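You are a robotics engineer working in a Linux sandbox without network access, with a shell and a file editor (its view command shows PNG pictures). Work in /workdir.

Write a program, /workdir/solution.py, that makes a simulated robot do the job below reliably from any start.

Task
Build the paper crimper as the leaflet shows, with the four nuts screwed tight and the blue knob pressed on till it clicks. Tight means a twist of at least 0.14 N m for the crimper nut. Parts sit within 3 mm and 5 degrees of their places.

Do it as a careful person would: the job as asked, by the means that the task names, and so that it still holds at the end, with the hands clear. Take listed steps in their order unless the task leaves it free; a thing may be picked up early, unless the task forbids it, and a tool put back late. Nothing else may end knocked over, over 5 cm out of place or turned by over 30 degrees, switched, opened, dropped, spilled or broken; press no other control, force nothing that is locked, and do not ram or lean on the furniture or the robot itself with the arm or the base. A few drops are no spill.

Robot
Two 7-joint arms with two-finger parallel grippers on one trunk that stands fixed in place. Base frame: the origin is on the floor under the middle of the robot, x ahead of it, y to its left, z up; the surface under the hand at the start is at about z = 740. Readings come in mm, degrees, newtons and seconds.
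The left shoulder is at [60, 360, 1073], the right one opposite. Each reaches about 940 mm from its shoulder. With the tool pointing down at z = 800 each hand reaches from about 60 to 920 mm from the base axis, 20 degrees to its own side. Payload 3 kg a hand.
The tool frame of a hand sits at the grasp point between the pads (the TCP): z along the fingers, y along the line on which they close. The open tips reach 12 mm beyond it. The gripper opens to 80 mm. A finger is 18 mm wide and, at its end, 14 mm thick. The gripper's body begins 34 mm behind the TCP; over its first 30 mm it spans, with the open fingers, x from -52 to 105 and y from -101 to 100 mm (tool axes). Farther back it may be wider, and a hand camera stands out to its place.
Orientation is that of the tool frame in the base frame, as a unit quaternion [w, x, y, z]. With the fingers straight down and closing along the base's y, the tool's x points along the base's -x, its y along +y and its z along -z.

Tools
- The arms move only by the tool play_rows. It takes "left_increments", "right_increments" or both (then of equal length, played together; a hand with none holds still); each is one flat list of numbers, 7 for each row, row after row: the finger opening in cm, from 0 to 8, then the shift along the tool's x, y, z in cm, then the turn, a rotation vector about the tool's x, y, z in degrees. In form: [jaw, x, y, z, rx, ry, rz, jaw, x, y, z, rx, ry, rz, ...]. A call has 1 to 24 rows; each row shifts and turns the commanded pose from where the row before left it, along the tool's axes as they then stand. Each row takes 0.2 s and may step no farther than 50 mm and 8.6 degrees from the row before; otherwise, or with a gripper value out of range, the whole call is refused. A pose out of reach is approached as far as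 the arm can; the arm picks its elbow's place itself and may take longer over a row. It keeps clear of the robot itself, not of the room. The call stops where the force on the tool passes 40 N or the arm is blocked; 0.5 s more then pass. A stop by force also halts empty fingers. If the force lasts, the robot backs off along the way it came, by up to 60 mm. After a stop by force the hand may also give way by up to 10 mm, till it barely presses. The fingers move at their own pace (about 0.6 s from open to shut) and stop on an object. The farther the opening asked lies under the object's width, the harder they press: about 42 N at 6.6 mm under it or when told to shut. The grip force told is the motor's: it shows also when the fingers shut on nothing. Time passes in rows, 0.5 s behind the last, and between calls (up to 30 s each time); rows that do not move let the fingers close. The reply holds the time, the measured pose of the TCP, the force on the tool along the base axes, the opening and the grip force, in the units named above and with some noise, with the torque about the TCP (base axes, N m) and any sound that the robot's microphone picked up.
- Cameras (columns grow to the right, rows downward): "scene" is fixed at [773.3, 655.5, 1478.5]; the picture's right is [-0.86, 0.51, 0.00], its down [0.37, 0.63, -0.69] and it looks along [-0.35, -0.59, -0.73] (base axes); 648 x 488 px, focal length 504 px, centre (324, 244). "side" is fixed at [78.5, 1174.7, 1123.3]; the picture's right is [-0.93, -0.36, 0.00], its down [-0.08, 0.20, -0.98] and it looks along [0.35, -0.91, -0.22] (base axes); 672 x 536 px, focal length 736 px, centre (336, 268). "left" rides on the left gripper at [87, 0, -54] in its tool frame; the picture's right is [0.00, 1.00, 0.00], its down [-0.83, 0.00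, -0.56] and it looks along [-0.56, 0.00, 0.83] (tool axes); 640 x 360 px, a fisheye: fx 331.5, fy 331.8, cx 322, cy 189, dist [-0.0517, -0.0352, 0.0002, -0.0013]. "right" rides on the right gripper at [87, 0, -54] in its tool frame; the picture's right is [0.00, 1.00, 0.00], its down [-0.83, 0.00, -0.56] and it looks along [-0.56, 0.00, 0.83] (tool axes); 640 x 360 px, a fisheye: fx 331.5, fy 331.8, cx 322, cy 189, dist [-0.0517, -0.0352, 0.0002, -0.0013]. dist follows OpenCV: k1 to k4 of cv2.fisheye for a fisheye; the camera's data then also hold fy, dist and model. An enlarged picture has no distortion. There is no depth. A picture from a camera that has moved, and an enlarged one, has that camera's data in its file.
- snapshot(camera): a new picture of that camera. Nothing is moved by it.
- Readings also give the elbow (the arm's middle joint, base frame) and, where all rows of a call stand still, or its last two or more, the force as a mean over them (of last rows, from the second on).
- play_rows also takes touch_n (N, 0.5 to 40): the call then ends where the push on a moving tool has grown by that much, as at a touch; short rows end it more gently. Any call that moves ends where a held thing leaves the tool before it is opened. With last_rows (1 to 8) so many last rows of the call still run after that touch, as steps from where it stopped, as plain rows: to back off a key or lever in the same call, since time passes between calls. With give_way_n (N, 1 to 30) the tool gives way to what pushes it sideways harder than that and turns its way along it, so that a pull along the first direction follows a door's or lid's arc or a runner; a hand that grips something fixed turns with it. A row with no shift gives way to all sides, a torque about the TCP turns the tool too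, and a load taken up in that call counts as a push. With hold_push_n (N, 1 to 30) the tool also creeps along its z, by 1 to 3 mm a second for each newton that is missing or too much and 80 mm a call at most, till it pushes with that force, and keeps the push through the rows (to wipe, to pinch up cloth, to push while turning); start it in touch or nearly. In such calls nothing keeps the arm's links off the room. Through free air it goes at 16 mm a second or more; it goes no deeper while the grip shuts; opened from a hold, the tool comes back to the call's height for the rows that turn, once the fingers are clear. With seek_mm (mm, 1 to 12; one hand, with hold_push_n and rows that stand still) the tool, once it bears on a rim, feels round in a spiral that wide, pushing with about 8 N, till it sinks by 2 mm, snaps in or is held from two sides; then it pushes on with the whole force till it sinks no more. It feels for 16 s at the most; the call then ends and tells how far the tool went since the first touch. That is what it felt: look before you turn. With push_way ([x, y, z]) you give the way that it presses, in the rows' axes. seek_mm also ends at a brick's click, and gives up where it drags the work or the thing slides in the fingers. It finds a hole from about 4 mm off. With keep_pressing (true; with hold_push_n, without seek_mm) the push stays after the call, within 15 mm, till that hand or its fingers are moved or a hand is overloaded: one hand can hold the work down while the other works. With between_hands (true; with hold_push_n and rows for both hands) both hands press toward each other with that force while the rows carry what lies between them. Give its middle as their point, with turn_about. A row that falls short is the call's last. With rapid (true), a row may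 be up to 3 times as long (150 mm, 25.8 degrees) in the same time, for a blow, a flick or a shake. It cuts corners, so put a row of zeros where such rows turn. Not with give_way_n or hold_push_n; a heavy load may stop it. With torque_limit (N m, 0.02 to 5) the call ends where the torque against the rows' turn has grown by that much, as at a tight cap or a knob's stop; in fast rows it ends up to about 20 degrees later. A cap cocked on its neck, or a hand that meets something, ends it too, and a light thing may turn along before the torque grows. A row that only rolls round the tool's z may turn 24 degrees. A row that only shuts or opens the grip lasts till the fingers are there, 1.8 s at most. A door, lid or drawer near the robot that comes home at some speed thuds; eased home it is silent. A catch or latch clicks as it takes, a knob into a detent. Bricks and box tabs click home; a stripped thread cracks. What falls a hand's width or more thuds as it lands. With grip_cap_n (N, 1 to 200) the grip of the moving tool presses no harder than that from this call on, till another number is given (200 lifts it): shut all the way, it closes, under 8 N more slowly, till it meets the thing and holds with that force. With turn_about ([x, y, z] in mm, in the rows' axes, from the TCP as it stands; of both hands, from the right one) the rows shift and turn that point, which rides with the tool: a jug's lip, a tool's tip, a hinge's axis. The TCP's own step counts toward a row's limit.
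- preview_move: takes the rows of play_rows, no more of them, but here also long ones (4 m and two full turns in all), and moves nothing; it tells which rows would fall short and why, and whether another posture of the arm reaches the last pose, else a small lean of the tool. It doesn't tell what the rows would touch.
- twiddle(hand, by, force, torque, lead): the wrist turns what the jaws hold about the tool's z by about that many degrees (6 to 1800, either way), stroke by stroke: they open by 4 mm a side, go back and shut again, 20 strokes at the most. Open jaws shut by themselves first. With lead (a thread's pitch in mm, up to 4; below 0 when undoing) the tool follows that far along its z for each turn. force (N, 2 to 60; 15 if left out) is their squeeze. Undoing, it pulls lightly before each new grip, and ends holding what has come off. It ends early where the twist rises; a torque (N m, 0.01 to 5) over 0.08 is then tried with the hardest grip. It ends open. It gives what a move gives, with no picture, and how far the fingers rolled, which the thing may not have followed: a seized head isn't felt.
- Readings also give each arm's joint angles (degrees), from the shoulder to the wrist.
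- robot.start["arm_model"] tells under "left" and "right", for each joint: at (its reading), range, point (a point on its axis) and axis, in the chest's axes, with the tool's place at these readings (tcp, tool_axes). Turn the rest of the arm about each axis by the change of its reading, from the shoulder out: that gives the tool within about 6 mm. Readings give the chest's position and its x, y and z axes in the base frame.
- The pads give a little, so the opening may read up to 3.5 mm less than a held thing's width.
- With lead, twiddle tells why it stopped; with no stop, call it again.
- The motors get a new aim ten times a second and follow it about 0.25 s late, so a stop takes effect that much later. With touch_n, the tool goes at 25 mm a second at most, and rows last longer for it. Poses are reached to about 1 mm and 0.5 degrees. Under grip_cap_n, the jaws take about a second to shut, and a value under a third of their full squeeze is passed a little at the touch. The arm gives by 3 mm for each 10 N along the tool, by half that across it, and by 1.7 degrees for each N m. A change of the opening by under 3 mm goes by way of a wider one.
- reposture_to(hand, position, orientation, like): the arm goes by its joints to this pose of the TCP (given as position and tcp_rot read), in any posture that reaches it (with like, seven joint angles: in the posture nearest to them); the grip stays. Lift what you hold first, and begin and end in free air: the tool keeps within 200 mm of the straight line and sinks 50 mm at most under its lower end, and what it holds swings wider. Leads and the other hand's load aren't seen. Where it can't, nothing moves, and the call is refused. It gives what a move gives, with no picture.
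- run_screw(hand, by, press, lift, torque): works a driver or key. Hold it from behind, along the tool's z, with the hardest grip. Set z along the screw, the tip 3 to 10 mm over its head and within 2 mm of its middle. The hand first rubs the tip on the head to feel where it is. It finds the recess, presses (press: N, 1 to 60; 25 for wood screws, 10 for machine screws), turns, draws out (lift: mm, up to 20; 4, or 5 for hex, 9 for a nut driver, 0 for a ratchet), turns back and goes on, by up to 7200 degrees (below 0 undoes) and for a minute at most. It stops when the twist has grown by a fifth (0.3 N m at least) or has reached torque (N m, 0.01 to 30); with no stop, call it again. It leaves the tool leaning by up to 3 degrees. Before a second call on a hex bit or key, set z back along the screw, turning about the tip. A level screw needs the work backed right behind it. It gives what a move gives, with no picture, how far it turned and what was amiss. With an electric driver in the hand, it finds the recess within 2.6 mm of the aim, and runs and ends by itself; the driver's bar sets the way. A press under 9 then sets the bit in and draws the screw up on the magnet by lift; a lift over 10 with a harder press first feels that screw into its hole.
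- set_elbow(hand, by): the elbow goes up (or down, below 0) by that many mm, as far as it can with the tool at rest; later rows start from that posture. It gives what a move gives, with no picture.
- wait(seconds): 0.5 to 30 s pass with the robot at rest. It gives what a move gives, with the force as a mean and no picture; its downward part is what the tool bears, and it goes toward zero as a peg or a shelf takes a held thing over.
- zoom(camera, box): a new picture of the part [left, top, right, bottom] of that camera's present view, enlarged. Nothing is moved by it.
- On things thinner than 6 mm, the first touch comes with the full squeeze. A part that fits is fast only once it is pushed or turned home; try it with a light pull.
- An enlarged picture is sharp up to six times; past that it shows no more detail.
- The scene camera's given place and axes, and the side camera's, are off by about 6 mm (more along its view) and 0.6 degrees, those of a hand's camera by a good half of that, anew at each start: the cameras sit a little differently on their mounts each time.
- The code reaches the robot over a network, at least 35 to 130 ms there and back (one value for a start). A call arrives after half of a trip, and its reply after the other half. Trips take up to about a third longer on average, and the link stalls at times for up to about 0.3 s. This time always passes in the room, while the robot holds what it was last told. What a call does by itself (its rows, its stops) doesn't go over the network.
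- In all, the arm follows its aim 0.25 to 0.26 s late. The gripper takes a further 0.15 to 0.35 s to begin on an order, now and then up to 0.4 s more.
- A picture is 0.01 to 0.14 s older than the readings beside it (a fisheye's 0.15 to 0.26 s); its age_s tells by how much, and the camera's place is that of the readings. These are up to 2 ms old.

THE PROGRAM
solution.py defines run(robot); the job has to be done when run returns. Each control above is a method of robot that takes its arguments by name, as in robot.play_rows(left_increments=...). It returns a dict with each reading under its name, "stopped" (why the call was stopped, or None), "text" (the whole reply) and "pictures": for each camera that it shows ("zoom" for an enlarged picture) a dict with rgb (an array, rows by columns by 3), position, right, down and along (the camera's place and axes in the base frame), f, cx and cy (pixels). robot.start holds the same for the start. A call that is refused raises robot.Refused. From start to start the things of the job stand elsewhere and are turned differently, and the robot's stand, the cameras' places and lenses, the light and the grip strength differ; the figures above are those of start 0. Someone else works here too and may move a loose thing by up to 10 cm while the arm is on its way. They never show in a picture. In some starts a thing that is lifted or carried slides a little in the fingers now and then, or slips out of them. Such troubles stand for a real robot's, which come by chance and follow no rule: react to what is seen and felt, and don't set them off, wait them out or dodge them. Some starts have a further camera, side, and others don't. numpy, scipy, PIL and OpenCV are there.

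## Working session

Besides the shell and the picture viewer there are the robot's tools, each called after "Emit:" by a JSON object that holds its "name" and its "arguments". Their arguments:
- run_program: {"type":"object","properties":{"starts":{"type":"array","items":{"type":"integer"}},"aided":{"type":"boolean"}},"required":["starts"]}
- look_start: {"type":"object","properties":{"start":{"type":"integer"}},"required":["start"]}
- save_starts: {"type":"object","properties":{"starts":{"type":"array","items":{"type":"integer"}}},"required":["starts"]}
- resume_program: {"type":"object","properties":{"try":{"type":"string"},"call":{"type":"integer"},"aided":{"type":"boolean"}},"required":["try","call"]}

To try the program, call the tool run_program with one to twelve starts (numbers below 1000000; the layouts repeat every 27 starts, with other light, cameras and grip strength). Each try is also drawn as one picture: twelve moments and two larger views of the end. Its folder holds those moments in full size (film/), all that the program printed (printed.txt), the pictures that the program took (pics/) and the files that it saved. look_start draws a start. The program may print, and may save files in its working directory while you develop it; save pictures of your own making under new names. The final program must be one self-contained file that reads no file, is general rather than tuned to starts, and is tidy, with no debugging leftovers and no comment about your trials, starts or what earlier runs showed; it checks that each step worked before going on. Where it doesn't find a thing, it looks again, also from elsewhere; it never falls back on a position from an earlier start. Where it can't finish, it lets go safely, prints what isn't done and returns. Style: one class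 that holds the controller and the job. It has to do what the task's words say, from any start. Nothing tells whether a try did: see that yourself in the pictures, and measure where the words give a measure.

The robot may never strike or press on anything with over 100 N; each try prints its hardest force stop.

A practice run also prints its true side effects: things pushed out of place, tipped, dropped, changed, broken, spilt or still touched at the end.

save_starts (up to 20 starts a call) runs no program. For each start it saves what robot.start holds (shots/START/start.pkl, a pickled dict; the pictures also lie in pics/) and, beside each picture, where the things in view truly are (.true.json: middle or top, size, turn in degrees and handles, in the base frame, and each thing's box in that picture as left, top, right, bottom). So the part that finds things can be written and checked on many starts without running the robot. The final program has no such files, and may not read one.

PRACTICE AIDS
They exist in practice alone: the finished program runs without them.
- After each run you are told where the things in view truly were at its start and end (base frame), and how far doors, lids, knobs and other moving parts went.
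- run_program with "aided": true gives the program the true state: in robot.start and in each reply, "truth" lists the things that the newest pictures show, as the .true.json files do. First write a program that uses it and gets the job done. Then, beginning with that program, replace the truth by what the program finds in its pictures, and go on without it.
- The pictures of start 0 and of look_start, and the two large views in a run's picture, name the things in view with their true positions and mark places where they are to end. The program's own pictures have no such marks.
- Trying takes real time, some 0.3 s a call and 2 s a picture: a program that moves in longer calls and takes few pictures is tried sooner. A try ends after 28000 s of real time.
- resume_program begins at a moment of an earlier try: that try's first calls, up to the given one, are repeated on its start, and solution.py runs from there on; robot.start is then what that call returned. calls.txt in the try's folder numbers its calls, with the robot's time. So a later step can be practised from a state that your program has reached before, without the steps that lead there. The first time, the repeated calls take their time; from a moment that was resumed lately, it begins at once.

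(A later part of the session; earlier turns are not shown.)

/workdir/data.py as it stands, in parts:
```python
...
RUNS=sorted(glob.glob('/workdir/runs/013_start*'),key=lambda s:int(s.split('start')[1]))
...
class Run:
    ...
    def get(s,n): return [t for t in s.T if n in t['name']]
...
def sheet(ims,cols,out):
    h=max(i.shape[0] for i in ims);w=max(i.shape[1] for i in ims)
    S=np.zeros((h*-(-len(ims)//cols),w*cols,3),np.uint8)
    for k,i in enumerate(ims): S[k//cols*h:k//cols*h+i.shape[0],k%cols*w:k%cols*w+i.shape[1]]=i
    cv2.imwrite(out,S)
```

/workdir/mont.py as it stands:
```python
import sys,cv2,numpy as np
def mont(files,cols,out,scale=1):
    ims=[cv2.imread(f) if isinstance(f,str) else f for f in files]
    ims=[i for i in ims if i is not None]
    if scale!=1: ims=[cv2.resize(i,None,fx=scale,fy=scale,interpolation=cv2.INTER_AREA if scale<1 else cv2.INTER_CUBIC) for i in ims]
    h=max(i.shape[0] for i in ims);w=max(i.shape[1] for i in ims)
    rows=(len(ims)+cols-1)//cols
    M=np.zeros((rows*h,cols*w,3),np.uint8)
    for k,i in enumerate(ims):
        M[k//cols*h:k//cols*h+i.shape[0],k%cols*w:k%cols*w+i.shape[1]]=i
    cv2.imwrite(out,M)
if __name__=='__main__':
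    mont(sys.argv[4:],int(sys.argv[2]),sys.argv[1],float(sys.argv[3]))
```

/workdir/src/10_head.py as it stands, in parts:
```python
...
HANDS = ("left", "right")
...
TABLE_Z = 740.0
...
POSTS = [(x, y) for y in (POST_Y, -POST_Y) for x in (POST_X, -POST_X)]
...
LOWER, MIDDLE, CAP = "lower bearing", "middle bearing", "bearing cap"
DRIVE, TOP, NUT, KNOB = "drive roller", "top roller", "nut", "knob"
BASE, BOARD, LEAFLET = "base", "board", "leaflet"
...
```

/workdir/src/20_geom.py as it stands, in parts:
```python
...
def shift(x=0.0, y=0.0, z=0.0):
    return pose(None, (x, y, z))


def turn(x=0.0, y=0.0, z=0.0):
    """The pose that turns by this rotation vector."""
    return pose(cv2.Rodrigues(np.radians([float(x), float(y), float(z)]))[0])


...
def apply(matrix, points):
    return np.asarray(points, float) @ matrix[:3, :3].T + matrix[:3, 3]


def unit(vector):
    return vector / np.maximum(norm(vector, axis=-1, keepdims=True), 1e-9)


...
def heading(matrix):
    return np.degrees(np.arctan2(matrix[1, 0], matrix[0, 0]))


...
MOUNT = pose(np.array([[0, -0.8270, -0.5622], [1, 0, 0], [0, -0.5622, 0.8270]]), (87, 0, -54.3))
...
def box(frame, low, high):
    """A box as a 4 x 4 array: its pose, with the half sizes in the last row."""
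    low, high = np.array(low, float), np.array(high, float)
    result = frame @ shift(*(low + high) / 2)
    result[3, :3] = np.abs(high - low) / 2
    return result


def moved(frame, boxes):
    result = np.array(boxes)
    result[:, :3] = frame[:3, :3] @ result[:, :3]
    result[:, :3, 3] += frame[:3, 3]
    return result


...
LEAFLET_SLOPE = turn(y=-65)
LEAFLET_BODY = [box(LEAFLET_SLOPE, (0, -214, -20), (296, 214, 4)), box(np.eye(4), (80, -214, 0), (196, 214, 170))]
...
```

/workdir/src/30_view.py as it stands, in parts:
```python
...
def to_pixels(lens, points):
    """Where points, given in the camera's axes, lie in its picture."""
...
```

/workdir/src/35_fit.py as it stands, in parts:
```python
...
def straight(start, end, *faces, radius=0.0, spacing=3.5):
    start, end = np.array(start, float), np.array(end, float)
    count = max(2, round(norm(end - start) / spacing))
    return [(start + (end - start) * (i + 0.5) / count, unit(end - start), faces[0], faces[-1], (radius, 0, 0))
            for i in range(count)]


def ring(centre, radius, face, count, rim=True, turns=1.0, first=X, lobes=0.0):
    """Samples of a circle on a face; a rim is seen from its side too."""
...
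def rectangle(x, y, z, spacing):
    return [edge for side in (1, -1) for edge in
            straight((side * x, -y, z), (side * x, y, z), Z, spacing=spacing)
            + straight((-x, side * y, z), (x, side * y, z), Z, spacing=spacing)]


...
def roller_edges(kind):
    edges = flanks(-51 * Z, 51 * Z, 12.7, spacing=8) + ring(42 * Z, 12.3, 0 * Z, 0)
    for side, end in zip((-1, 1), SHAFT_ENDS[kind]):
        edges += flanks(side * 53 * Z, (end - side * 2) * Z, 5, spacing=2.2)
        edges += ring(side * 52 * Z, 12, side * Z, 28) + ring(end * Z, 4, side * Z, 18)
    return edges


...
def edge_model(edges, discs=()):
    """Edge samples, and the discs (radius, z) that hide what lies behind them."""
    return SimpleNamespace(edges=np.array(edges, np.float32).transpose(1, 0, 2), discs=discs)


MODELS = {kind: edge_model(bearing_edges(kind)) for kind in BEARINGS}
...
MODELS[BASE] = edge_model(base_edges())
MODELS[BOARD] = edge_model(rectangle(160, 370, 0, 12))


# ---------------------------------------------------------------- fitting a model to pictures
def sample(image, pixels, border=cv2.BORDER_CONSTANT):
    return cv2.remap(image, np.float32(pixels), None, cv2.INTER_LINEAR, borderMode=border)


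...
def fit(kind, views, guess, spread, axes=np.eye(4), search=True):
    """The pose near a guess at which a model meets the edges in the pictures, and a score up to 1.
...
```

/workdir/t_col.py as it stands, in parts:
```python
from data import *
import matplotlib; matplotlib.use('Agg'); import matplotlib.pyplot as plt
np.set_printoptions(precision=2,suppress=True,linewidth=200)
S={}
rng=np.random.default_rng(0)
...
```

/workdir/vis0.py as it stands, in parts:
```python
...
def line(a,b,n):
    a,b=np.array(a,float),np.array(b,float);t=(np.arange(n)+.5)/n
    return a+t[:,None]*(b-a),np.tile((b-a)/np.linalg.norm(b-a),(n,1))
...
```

View /workdir/v/a.png

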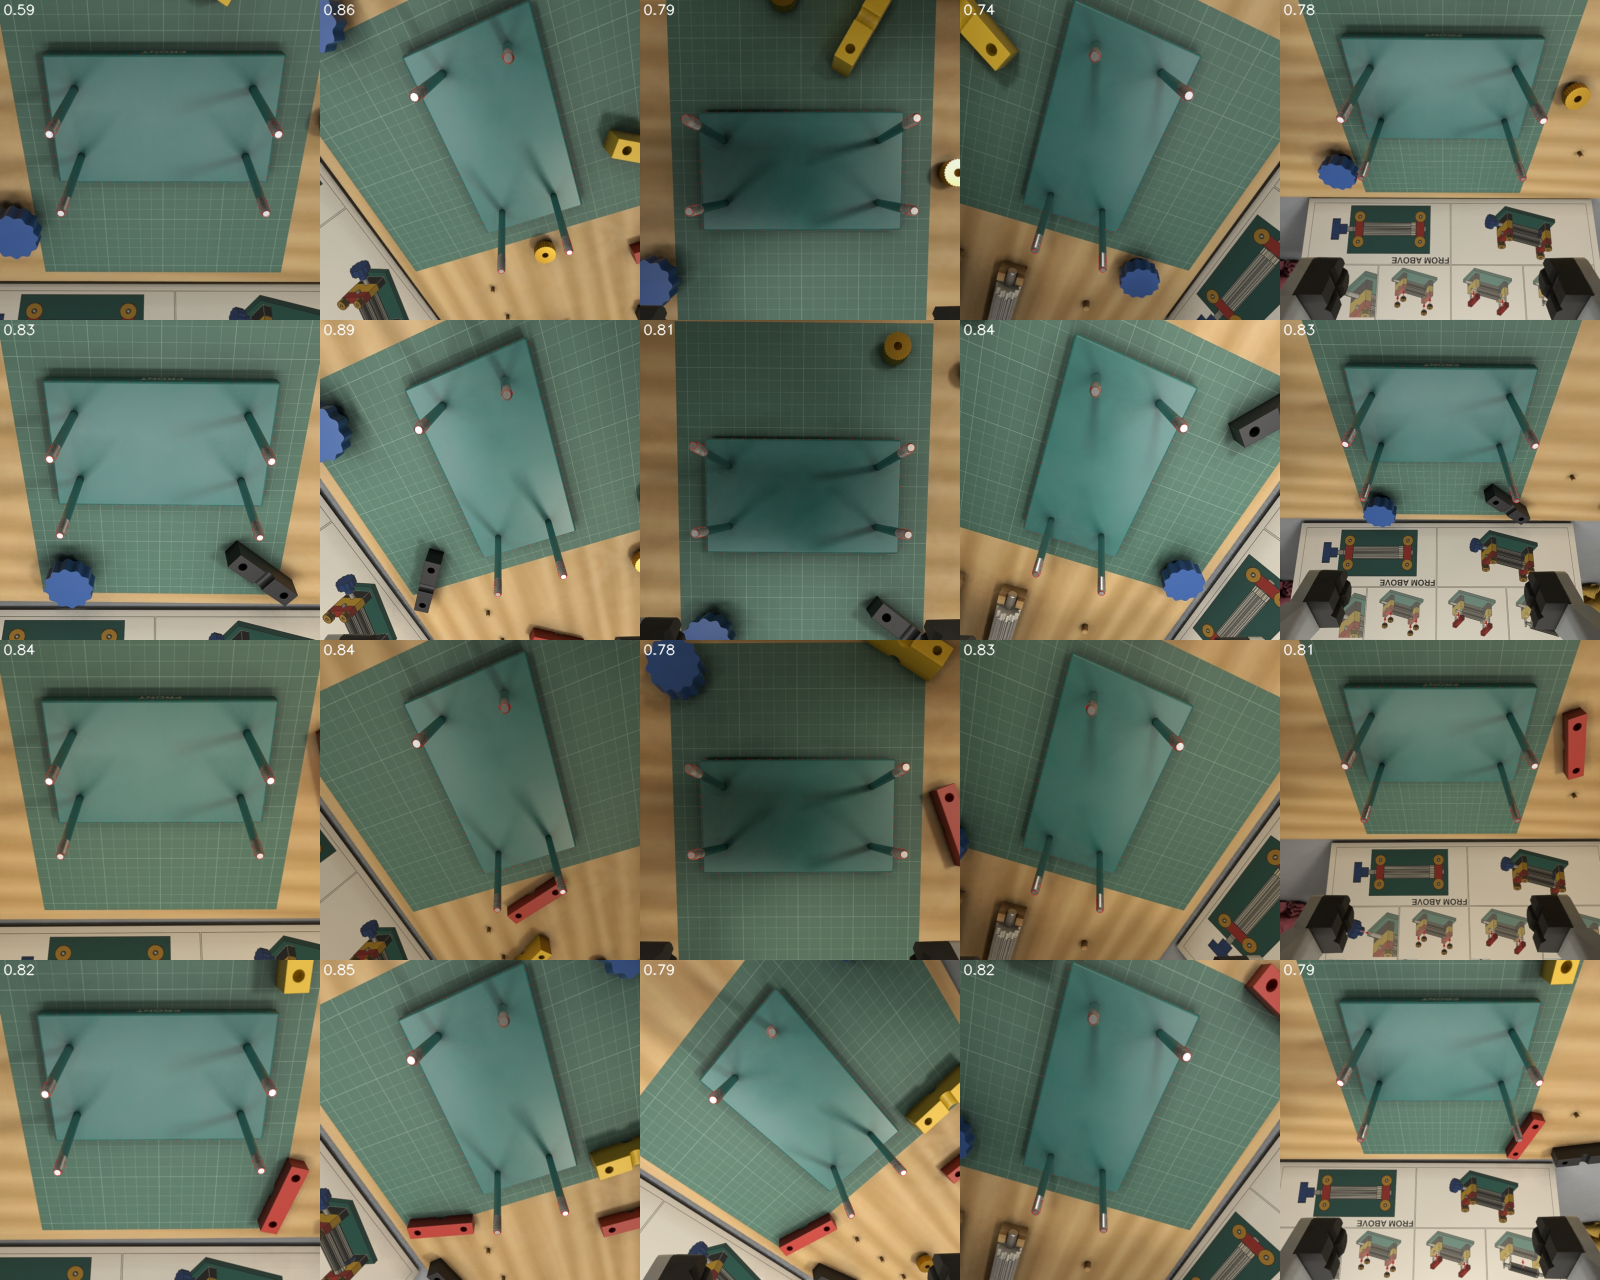

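```bash
cd /workdir; python3 - <<'EOF'
s=open('t_col.py').read()
s=s.replace("import matplotlib; matplotlib.use('Agg'); import matplotlib.pyplot as plt\n","")
s=s[:s.index('fig,ax')]+'''
im=np.full((500,1500,3),255,np.uint8)
col={'wood':(100,150,200),'mat':(0,150,0),'plate':(200,200,0),'table':(150,150,150),'roller':(255,0,255),'lower bearing':(0,0,0),'middle bearing':(0,220,220),'bearing cap':(0,0,255),'crimper nut':(0,120,255),'winding knob':(255,0,0)}
R=[(-2,.5),(-1,1),(-1.5,1.25)]
P=lambda k,i,j,a,b:(int(k*500+(a-R[i][0])/(R[i][1]-R[i][0])*490),int(495-(b-R[j][0])/(R[j][1]-R[j][0])*490))
for k,(i,j) in enumerate(((1,2),(0,2),(0,1))):
    for g in np.arange(-2,1.3,.25):
        if R[i][0]<=g<=R[i][1]: cv2.line(im,P(k,i,j,g,R[j][0]),P(k,i,j,g,R[j][1]),(230,230,230));cv2.putText(im,'LRY'[i]+str(g),P(k,i,j,g,R[j][0]),0,.3,(0,0,0))
        if R[j][0]<=g<=R[j][1]: cv2.line(im,P(k,i,j,R[i][0],g),P(k,i,j,R[i][1],g),(230,230,230));cv2.putText(im,'LRY'[j]+str(g),P(k,i,j,R[i][0],g),0,.3,(0,0,0))
for n,c in col.items():
    f=np.array(S[n]);print(n,len(f),*np.percentile(f,[2,50,98],axis=0).T);f=f[rng.permutation(len(f))[:900]]
    for k,(i,j) in enumerate(((1,2),(0,2),(0,1))):
        for p in f: cv2.circle(im,P(k,i,j,p[i],p[j]),1,c,-1)
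print('ref',*np.percentile(S['ref'],[0,50,100],axis=0).T)
cv2.imwrite('v/c.png',im)
'''
open('t_col.py','w').write(s)
EOF
OMP_NUM_THREADS=1 python3 t_col.py
```

```text
wood 1770 [-0.87 -0.01  0.26] [-0.16  0.    0.07] [-0.36  0.    0.32]
mat 299 [-1.13 -0.35 -0.08] [-0.46 -0.41  0.02] [-0.79 -0.41  0.37]
plate 224 [-0.66 -0.19  0.05] [-0.65 -0.51 -0.29] [-0.6  -0.55 -0.35]
table 230 [-0.77  0.13  0.3 ] [-0.2  -0.18  0.03] [-0.43 -0.41 -0.18]
roller 502 [-0.37  0.05  0.46] [-0.19 -0.16 -0.13] [-0.41 -0.36 -0.31]
lower bearing 292 [-1.95 -0.58 -0.22] [-0.19 -0.16 -0.09] [-0.44 -0.39 -0.26]
middle bearing 280 [-1.02 -0.05  0.24] [-0.16 -0.    0.12] [-0.09  0.49  0.93]
bearing cap 268 [-1.01 -0.29 -0.07] [0.01 0.54 0.75] [-0.18  0.02  0.15]
crimper nut 615 [-0.64 -0.09  0.51] [-0.19  0.04  0.1 ] [-0.12  0.55  0.69]
winding knob 160 [-0.66 -0.19  0.18] [-0.51 -0.42 -0.33] [-1.03 -0.9  -0.78]
ref [4.52 4.97 5.36] [0.15 0.19 0.27] [0.38 0.45 0.54]
```

View /workdir/v/c.png

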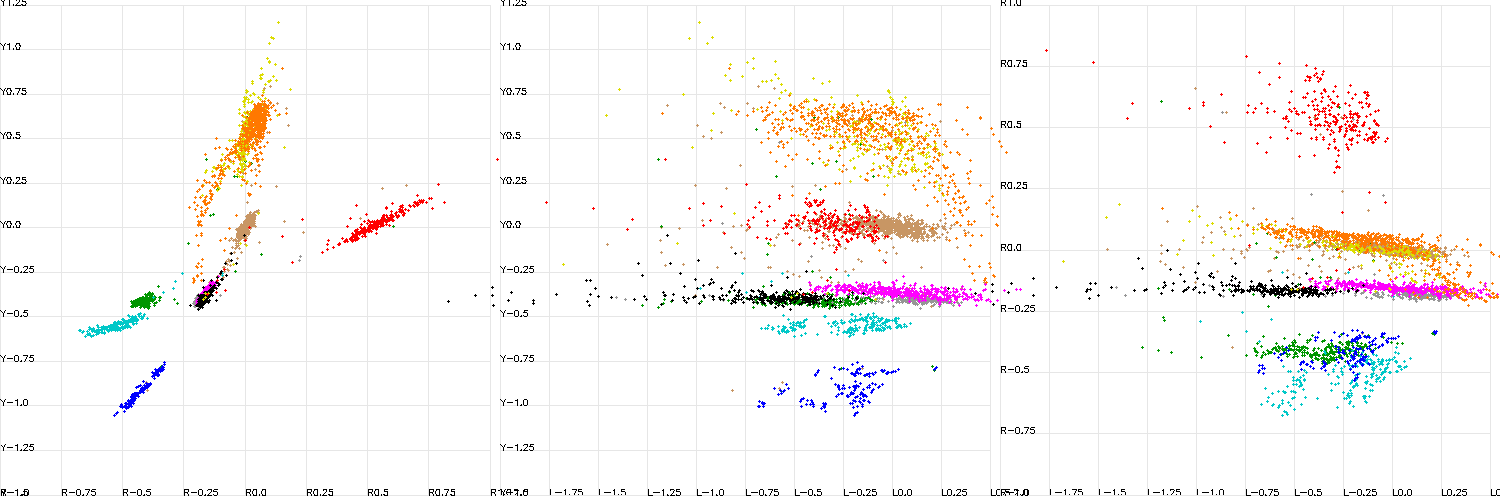

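```bash
cd /workdir; cat > src/40_map.py <<'EOF'


# ---------------------------------------------------------------- the map of the table

MAP_CELL = 2.0
MAP = np.stack(np.meshgrid(np.arange(150, 950, MAP_CELL), np.arange(-700, 660, MAP_CELL), TABLE_Z + 20,
                           indexing="ij"), -1)[:, :, 0].astype(np.float32)
COLOUR = {LOWER: "black", MIDDLE: "yellow", CAP: "red", NUT: "yellow", KNOB: "blue", DRIVE: "steel", TOP: "steel"}
COLOURS = ["unseen", "ground", "steel", "black", "yellow", "red", "blue"]


def from_above(view):
    """A picture's features laid on the map, and how steeply it sees each cell (0 where it does not)."""
    pixels = to_pixels(view.lens, apply(inv(view.camera), MAP))
    steepness = unit(view.camera[:3, 3] - MAP)[..., 2]
    return sample(view.features, pixels, cv2.BORDER_REPLICATE), steepness * (sample(view.open, pixels) > 0.9)


def greenest_place(views):
    """The middle of the largest deep teal patch, which is the crimper's plate."""
    total, weight = 0, 1e-6
    for view in views:
        features, steepness = from_above(view)
        total, weight = total + features[..., 1:].sum(2) * steepness ** 8, weight + steepness ** 8
    tint = cv2.GaussianBlur(np.maximum(total / weight, -0.6), (0, 0), 28 / MAP_CELL)
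    return MAP[np.unravel_index(tint.argmin(), tint.shape)]


def colours_of(features, wood):
    """The index into COLOURS of each cell, judged against the colour of the wooden board."""
    light, red, yellow = np.moveaxis(features - wood, 2, 0)
    grey = (abs(red + 0.17) < 0.08) & (abs(yellow + 0.37) < 0.13)
    level = cv2.blur(light - 1.6 * np.minimum(red + 0.18, 0), (2, 2))
    around = cv2.dilate(cv2.medianBlur(np.float32(level), 5), np.ones((19, 19)))
    ribs = cv2.blur(abs(light - cv2.blur(light, (3, 3))) * grey, (7, 7))
    masks = [grey & (ribs > 0.02) & (cv2.blur(light, (5, 5)) > -0.35), grey & (level < np.minimum(around - 0.33, -0.15)),
             (yellow - 2 * red > 0.2) & (yellow > -0.15), (red > 0.25) & (yellow < 0.4), yellow < -0.68]
    result = np.ones(light.shape, np.uint8)
    for index, mask in enumerate(masks, 2):
        mask = cv2.morphologyEx(np.uint8(mask), cv2.MORPH_CLOSE, np.ones((3, 3)))
        result[cv2.morphologyEx(mask, cv2.MORPH_OPEN, np.ones((3, 3))) > 0] = index
    return result


def patches(chart, colour):
    """The patches of one colour: each with a level pose whose x runs along it, a length, a width and an area."""
    found = []
    for contour in cv2.findContours(np.uint8(chart == COLOURS.index(colour)), cv2.RETR_EXTERNAL,
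                                    cv2.CHAIN_APPROX_SIMPLE)[0]:
        middle, size, angle = cv2.minAreaRect(MAP[contour[:, 0, 1], contour[:, 0, 0], :2])
        area = (cv2.contourArea(contour) + cv2.arcLength(contour, True) / 2) * MAP_CELL ** 2
        if area > 120:
            frame = shift(*middle, MAP[0, 0, 2]) @ turn(z=angle + 90 * (size[1] > size[0]))
            found.append(SimpleNamespace(frame=frame, length=max(size) + MAP_CELL, width=min(size) + MAP_CELL, area=area))
    return found
EOF
python3 - <<'EOF'
s=open('/workdir/src/35_fit.py').read()
s=s.replace("MODELS[BOARD] = edge_model(rectangle(160, 370, 0, 12))","""MODELS[BOARD] = edge_model(rectangle(160, 370, 0, 12))
MODELS[LEAFLET] = edge_model([edge for y in (210, -210) for edge in
                              straight((0, y, 0), (124, y, 265), LEAFLET_SLOPE[:3, 2], spacing=6)])""")
s=s.replace(" + ring(42 * Z, 12.3, 0 * Z, 0)","")
open('/workdir/src/35_fit.py','w').write(s)
EOF
cat > t_map.py <<'EOF'
from data import *
import sys
np.set_printoptions(precision=1,suppress=True,linewidth=200)
PAL=np.array([(40,0,40),(170,170,170),(255,0,255),(0,0,0),(0,220,255),(0,0,255),(255,0,0)],np.uint8)
def paint(r,chart,quality,n,board,hid):
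    v=r.view(n,hidden=hid);f,st=from_above(v)
    local=apply(inv(board),MAP);on=(abs(local[...,0])<150)&(abs(local[...,1])<360)&(abs(local[...,1])>125)&(st>.5)
    if on.sum()<300: return
    c=colours_of(f,np.median(f[on],0))
    m=(st>np.minimum(quality,.8))&(st>.55)
    chart[m]=c[m];quality[m]=st[m]
def survey(r):
    b=np.array(r.get('base')[0]['centre']);b[2]=749;l=r.get('leaflet')[0]
    B=shift(*b);Lf=shift(*l['centre'][:2],740)@turn(z=l['yaw']+90)@shift(x=-96)
    hid=[box(B,(-48,-82,0),(48,82,14))]+[box(B,(x-3,y-3,0),(x+3,y+3,98)) for x,y in POSTS]+list(moved(Lf,LEAFLET_BODY))
    chart=np.zeros(MAP.shape[:2],np.uint8);q=np.zeros(chart.shape)
    for k in range(6): paint(r,chart,q,f'survey{k}',B,hid)
    return chart,q,B,Lf,hid
if __name__=='__main__':
  ims=[];i2=[]
  for d in RUNS:
    r=Run(d);chart,q,B,Lf,hid=survey(r)
    if len(sys.argv)>1:
        M=r.mount;r.mount={h:MOUNT for h in HANDS};V=[r.view(f'survey{k}') for k in range(6)]
        t=time.time();g=greenest_place(V);F,s=fit(BASE,V,shift(*g[:2],749),(10,10,2,.1,.1,6))
        r.mount=M;V=[r.view(f'survey{k}') for k in range(6)]
        G,s2=fit(BOARD,V,B@shift(5,-8),(20,20,.5,.05,.05,3));H,s3=fit(LEAFLET,V,B@shift(170,0,-9),(15,40,.5,.05,.5,2))
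        print(r.n,g-B[:3,3],(F-B)[:3,3],round(heading(F),1),round(s,2),'board',(G-B)[:3,3],round(heading(G),1),round(s2,2),'leaf',(H-Lf)[:3,3],round(heading(H)-heading(Lf),1),round(s3,2),round(time.time()-t,1))
    im=PAL[chart]
    for t in r.T: cv2.circle(im,(int((t['centre'][1]+700)/2),int((t['centre'][0]-150)/2)),2,(0,160,0),-1)
    ims.append(cv2.resize(im,None,fx=.75,fy=.75,interpolation=cv2.INTER_AREA))
  sheet(ims,3,'v/a.png')
EOF
OMP_NUM_THREADS=1 python3 t_map.py 1
```

```text
0 [-10. -30.  11.] [-5.2 -1.1  0.6] -0.1 0.58 board [-2.4 -1.4 -0.1] -0.1 0.48 leaf [ 3.3 -2.   0. ] -0.8 0.31 3.2
3 [ 14. -28.  11.] [-0.9 -1.5 -2.7] -0.2 0.42 board [-0.2 -0.1 -0.1] 0.1 0.68 leaf [ 6.8 -0.4 -0. ] 0.3 0.37 3.2
5 [ -6. -20.  11.] [ 1.8 -3.1 -3.1] -0.0 0.54 board [-1.6 -0.4  0.1] -0.0 0.62 leaf [ 2.4 -1.8 -0. ] 0.6 0.42 3.1
6 [ 2.  8. 11.] [-1.2  1.3  1.6] -0.9 0.4 board [ 1.3  3.  -0.2] 0.0 0.35 leaf [24.9 -4.7 -0. ] -0.5 0.35 2.9
7 [ 20. -32.  11.] [ 5.8 -2.8 -1.8] 0.2 0.56 board [ 1.3 -0.3 -0.1] 0.2 0.7 leaf [ 7.   0.3 -0. ] 0.1 0.42 3.0
8 [  4. -30.  11.] [-1.8 -4.6 -3.3] -0.0 0.56 board [ 0.6  0.8 -0. ] 0.2 0.42 leaf [ 8.6  1.6 -0. ] 1.8 0.49 2.8
10 [ 14. -24.  11.] [ 0.8 -2.5 -3.2] 0.3 0.41 board [ 0.6 -0.2 -0. ] 0.0 0.62 leaf [ 7.8 -1.4 -0. ] 0.5 0.43 3.1
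12 [ 12. -34.  11.] [ 0.9  1.5 -1.5] 0.0 0.53 board [-0.4 -0.8  0.1] -0.1 0.65 leaf [4.9 0.2 0. ] -0.4 0.44 3.2
15 [  6. -20.  11.] [-3.   3.4 -4.9] 0.3 0.4 board [-1.7 -0.7  0. ] 0.0 0.55 leaf [ 3.9 -0.5 -0. ] 0.1 0.38 3.0
16 [ 12. -30.  11.] [-2.  -0.4 -0.9] 0.1 0.51 board [ 1.9  0.9 -0.1] 0.4 0.36 leaf [11.9  1.2 -0. ] 1.5 0.36 3.0
18 [ -2. -34.  11.] [-0.6 -2.2 -0.6] -0.0 0.46 board [-0.6 -0.5  0.1] -0.1 0.65 leaf [ 2.7 -2.5  0. ] 0.5 0.36 2.8
21 [ 16. -28.  11.] [-0.7  0.5 -0.3] 0.1 0.54 board [ 0.1  0.  -0.1] 0.2 0.67 leaf [ 7.9 -1.9 -0. ] 0.5 0.38 3.0
```

View /workdir/v/a.png

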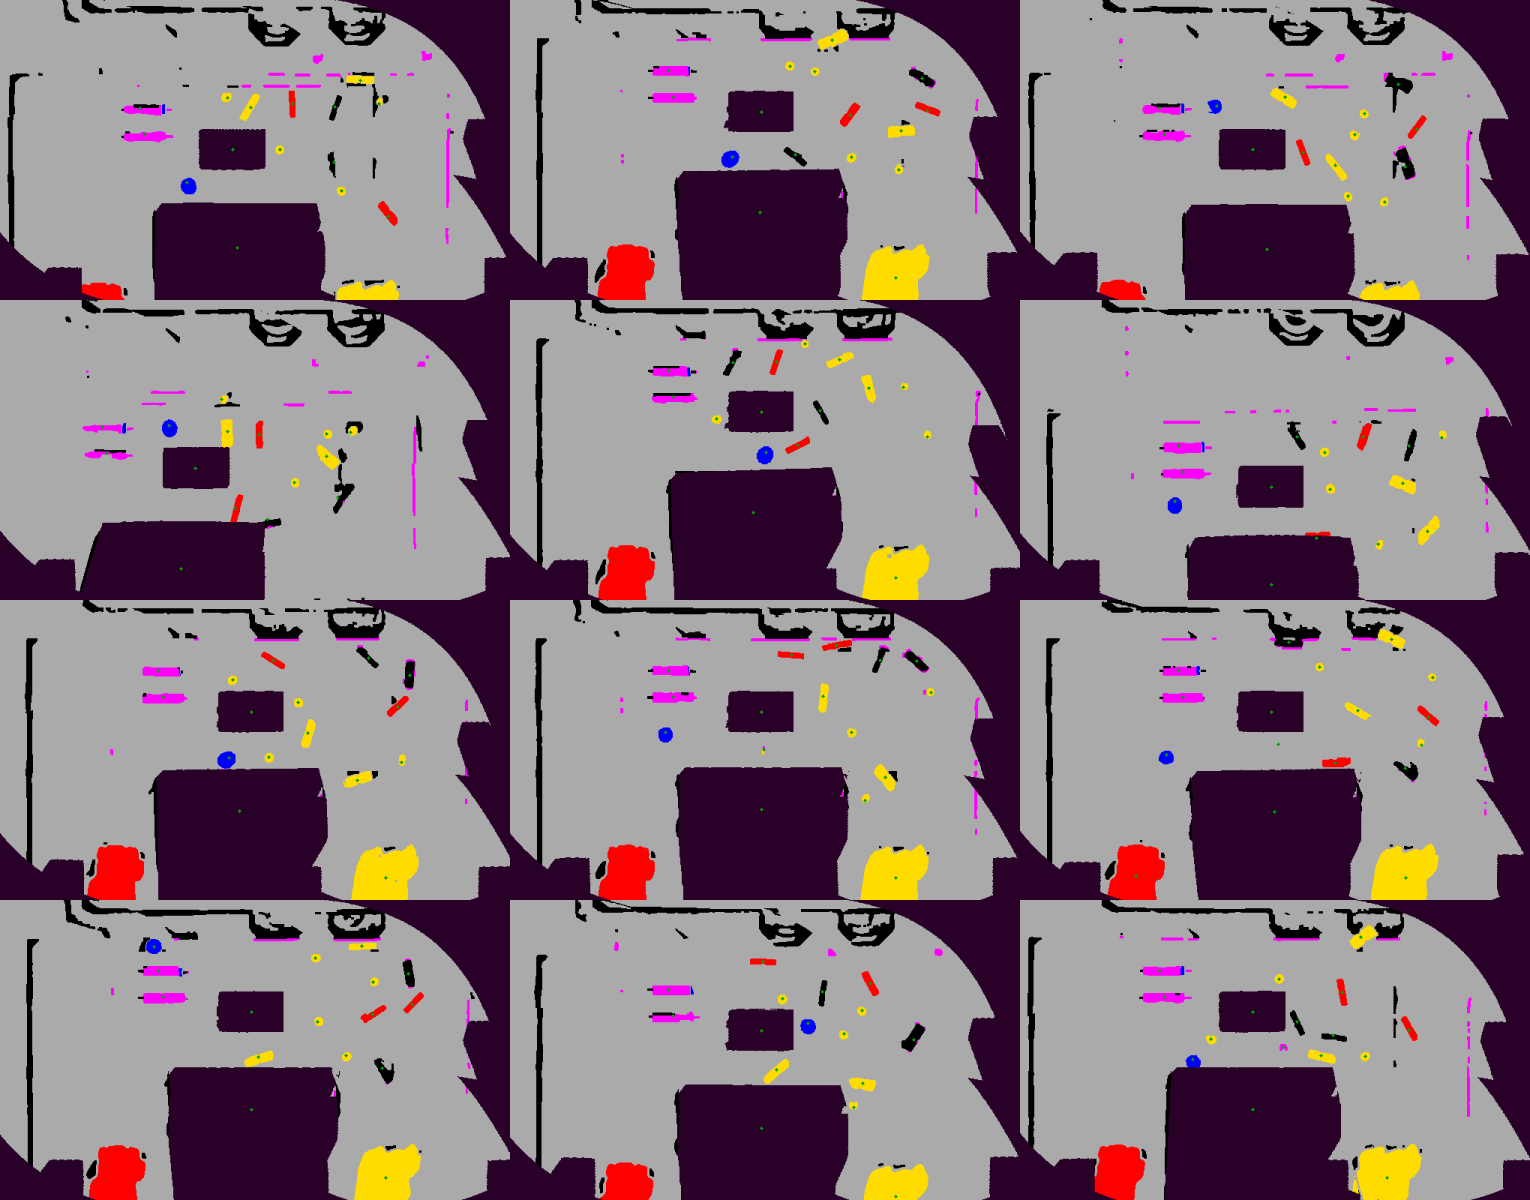

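```bash
cd /workdir && ls && ls src && wc -l src/* && cat src/10_head.py src/20_geom.py
```

```text
cal0.py
data.py
dev_collect.py
exp1.py
exp2.py
grid.py
kin0.py
lib0.py
lib1.py
log.txt
mont.py
pics
runs
shots
show_truth.py
solution.py
src
start0
t_cal.py
t_col.py
t_map.py
tab.py
truths.py
v
vis0.py
10_head.py
20_geom.py
30_view.py
35_fit.py
40_map.py
50_motion.py
   44 src/10_head.py
  163 src/20_geom.py
   38 src/30_view.py
  174 src/35_fit.py
   55 src/40_map.py
  118 src/50_motion.py
  592 total
"""Builds the paper crimper shown on the leaflet.

The hand cameras are calibrated on the four posts. Every part is then found by its colour, measured
by fitting its edges, picked with a grasp that clears everything known, measured again in the
fingers and set in its place under a force guard. A part that lies wrongly or out of reach is first
stood upright on a free spot. Lengths are in mm and angles in degrees; a pose is a 4 x 4 matrix.
"""
from itertools import product
from types import SimpleNamespace

import cv2
import numpy as np
from numpy.linalg import inv, norm
from scipy.optimize import least_squares
from scipy.spatial.transform import Rotation

HANDS = ("left", "right")
OTHER = {"left": "right", "right": "left"}
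SIDE = {"left": 1, "right": -1}

TABLE_Z = 740.0
BOARD_THICKNESS = 9.0
PARKING = (400, 480, 1020)

# The crimper's frame lies on the board under the middle of the base: x away from its front, y to the left.
PLATE_TOP = 14.0
POST_TOP = 98.0
POST_X, POST_Y = 25.0, 62.0
POSTS = [(x, y) for y in (POST_Y, -POST_Y) for x in (POST_X, -POST_X)]

# A bearing's frame has x along its length and z up; round parts have z along their axis.
LOWER, MIDDLE, CAP = "lower bearing", "middle bearing", "bearing cap"
DRIVE, TOP, NUT, KNOB = "drive roller", "top roller", "nut", "knob"
BASE, BOARD, LEAFLET = "base", "board", "leaflet"
BEARINGS, ROLLERS = (LOWER, MIDDLE, CAP), (DRIVE, TOP)
HALF = {LOWER: (35, 8, 12), MIDDLE: (35, 8, 13.5), CAP: (35, 8, 8), NUT: (11, 11, 7.5),
        KNOB: (20.5, 20.5, 15.5), DRIVE: (13, 13, 52), TOP: (13, 13, 52)}
NOTCHED_FACES = {LOWER: (1,), MIDDLE: (1, -1), CAP: (-1,)}
SHAFT_ENDS = {DRIVE: (-100, 74), TOP: (-74, 74)}

# Log red, green and blue are mixed into brightness, redness and yellowness.
FEATURE_MIX = np.float32([[1 / 3, 1, 0.5], [1 / 3, -1, 0.5], [1 / 3, 0, -1]])
FAINT_EDGE = 0.02
SEARCH_STAGES = ((1, 5), (0.6, 5), (0.4, 5), (0.25, 2), (0.15, 2))
# ---------------------------------------------------------------- poses and boxes

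def pose(rotation=None, position=(0, 0, 0)):
    matrix = np.eye(4)
    if rotation is not None:
        matrix[:3, :3] = rotation
    matrix[:3, 3] = position
    return matrix


def shift(x=0.0, y=0.0, z=0.0):
    return pose(None, (x, y, z))


def turn(x=0.0, y=0.0, z=0.0):
    """The pose that turns by this rotation vector."""
    return pose(cv2.Rodrigues(np.radians([float(x), float(y), float(z)]))[0])


def rotation_vector(matrix):
    return Rotation.from_matrix(matrix[:3, :3]).as_rotvec(degrees=True)


def apply(matrix, points):
    return np.asarray(points, float) @ matrix[:3, :3].T + matrix[:3, 3]


def unit(vector):
    return vector / np.maximum(norm(vector, axis=-1, keepdims=True), 1e-9)


def lean_of(axis):
    """The angle between a direction and straight up."""
    return np.degrees(np.arccos(np.clip(axis[2], -1, 1)))


def heading(matrix):
    return np.degrees(np.arctan2(matrix[1, 0], matrix[0, 0]))


SHOULDER = np.array([60.0, 360.0, 1073.0])
DOWN = pose(np.diag([-1.0, 1.0, -1.0]))
MOUNT = pose(np.array([[0, -0.8270, -0.5622], [1, 0, 0], [0, -0.5622, 0.8270]]), (87, 0, -54.3))


def tool_pose(position, twist=0.0, swing=(0, 0, 0)):
    """A tool that points down, is twisted about the vertical and then swung aside."""
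    return shift(*position) @ turn(*swing) @ turn(z=twist) @ DOWN


def easy_twist(hand, position):
    """The twist at which the last joint of an arm is in the middle of its range."""
    x, y = position[:2] - SHOULDER[:2] * (1, SIDE[hand])
    return np.degrees(np.arctan2(y, x)) - 45 * SIDE[hand]


def tool_coordinates(hand, tool):
    """Position, twist and swing of a tool pose as one vector, with the twist as the arm has to wind it."""
    swing = unit(np.cross([0, 0, -1], tool[:3, 2])) * lean_of(-tool[:3, 2])
    easy = easy_twist(hand, tool[:3, 3])
    return np.r_[tool[:3, 3], easy + (heading(turn(*-swing) @ tool @ DOWN) - easy + 180) % 360 - 180, swing]


def tool_line(hand, stops, step=45.0, step_angle=8.0):
    """Tool poses in even steps from the first stop through the others."""
    coordinates, path = [tool_coordinates(hand, stop) for stop in stops], []
    for start, end in zip(coordinates, coordinates[1:]):
        change = end - start
        count = np.ceil(max(norm(change[:3]) / step, (abs(change[3]) + norm(change[4:])) / step_angle, 1e-6))
        path += [tool_pose(c[:3], c[3], c[4:]) for c in start + np.outer(np.arange(1, count + 1) / count, change)]
    return path


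def strain(hand, tool):
    """How awkward a tool pose is for an arm: about 0 where it is easy, over 1 where it is out of reach."""
    wrist = apply(tool, (0, 0, -230)) - SHOULDER * (1, SIDE[hand], 1)
    winding = abs(tool_coordinates(hand, tool)[3] - easy_twist(hand, tool[:3, 3]))
    return max((abs(norm(wrist) - 490) / 320) ** 4, (winding / 155) ** 4)


def facing(point, distance, twist=0.0, swing=(0, 0, 0), ahead=34.0):
    """The tool pose whose camera sees a point from that far, so many degrees ahead of the tool's axis."""
    sight = MOUNT[:3, 3] + distance * np.array([-np.sin(np.radians(ahead)), 0, np.cos(np.radians(ahead))])
    return tool_pose(point, twist, swing) @ shift(*-sight)


def box(frame, low, high):
    """A box as a 4 x 4 array: its pose, with the half sizes in the last row."""
    low, high = np.array(low, float), np.array(high, float)
    result = frame @ shift(*(low + high) / 2)
    result[3, :3] = np.abs(high - low) / 2
    return result


def moved(frame, boxes):
    result = np.array(boxes)
    result[:, :3] = frame[:3, :3] @ result[:, :3]
    result[:, :3, 3] += frame[:3, 3]
    return result


def corners(boxes):
    signs = np.array(list(product((-1, 1), repeat=3)))
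    return np.array([(signs * b[3, :3]) @ b[:3, :3].T + b[:3, 3] for b in boxes])


def clearance(first, second):
    """The least gap between two sets of boxes, by separating axes; below 0 where they overlap."""
    first, second = np.asarray(first), np.asarray(second)
    if not len(first) or not len(second):
        return np.inf
    spans = [np.einsum("nij,nj->ni", np.abs(b[:, :3, :3]), b[:, 3, :3]) for b in (first, second)]
    apart = first[:, None, :3, 3] - second[None, :, :3, 3]
    rough = (np.abs(apart) - spans[0][:, None] - spans[1][None]).max(2)
    i, j = np.nonzero(rough < 25)
    if not len(i):
        return rough.min()
    a, b = first[i, :3, :3].transpose(0, 2, 1), second[j, :3, :3].transpose(0, 2, 1)
    axes = unit(np.concatenate([a, b, np.cross(a[:, :, None], b[:, None]).reshape(-1, 9, 3)], 1))
    gaps = np.abs(axes @ apart[i, j, :, None])[..., 0]
    for frames, halves in ((a, first[i, 3, :3]), (b, second[j, 3, :3])):
        gaps -= (np.abs(axes @ frames.transpose(0, 2, 1)) * halves[:, None]).sum(2)
    gaps[norm(axes, axis=2) < 0.5] = -np.inf
    return min(gaps.max(1).min(), 25)


HAND_BODY = [box(np.eye(4), (-21, -102, -60), (21, 102, -34)),
             box(np.eye(4), (-31, -104, -125), (31, 102, -60)),
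             box(np.eye(4), (-53, -17, -85), (-28, 17, -44)),
             box(MOUNT, (-13, -14, -28), (13, 14, 0)),
             box(np.eye(4), (30, -6, -100), (80, 6, -68)),
             box(np.eye(4), (-44, -92, -150), (44, 92, -108)),
             box(np.eye(4), (-46, -46, -270), (46, 46, -108))]

# The leaflet's frame lies on the table under the middle of its lower edge.
LEAFLET_SLOPE = turn(y=-65)
LEAFLET_BODY = [box(LEAFLET_SLOPE, (0, -214, -20), (296, 214, 4)), box(np.eye(4), (80, -214, 0), (196, 214, 170))]


def finger_boxes(gap):
    return [box(np.eye(4), (-width, side * gap / 2, back), (width, side * (gap / 2 + thickness), front))
            for side in (1, -1) for width, thickness, back, front in
            ((9, 15, -9, 12), (10, 20, -14, -5), (10.5, 25, -34, -14))]


def part_boxes(kind):
    half = np.array(HALF[kind], float)
    boxes = [box(np.eye(4), -half, half)]
    if kind in ROLLERS:
        boxes.append(box(np.eye(4), (-5, -5, SHAFT_ENDS[kind][0]), (5, 5, SHAFT_ENDS[kind][1])))
    return boxes


def lowest_point(kind, frame):
    """The height of the lowest point of a part in this pose."""
    up, half = frame[2, :3], HALF[kind]
    if kind in BEARINGS:
        return frame[2, 3] - np.abs(up) @ half
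    return frame[2, 3] + min(z * up[2] - radius * norm(up[:2]) for radius, z in ROUND_OUTLINE[kind])


ROUND_OUTLINE = {NUT: [(7, -7.5), (10.5, -2.5), (10.5, 7.5)], KNOB: [(10, -15.5), (20, -0.5), (20, 15.5)],
                 DRIVE: [(13, -52), (13, 52)], TOP: [(13, -52), (13, 52)]}
```

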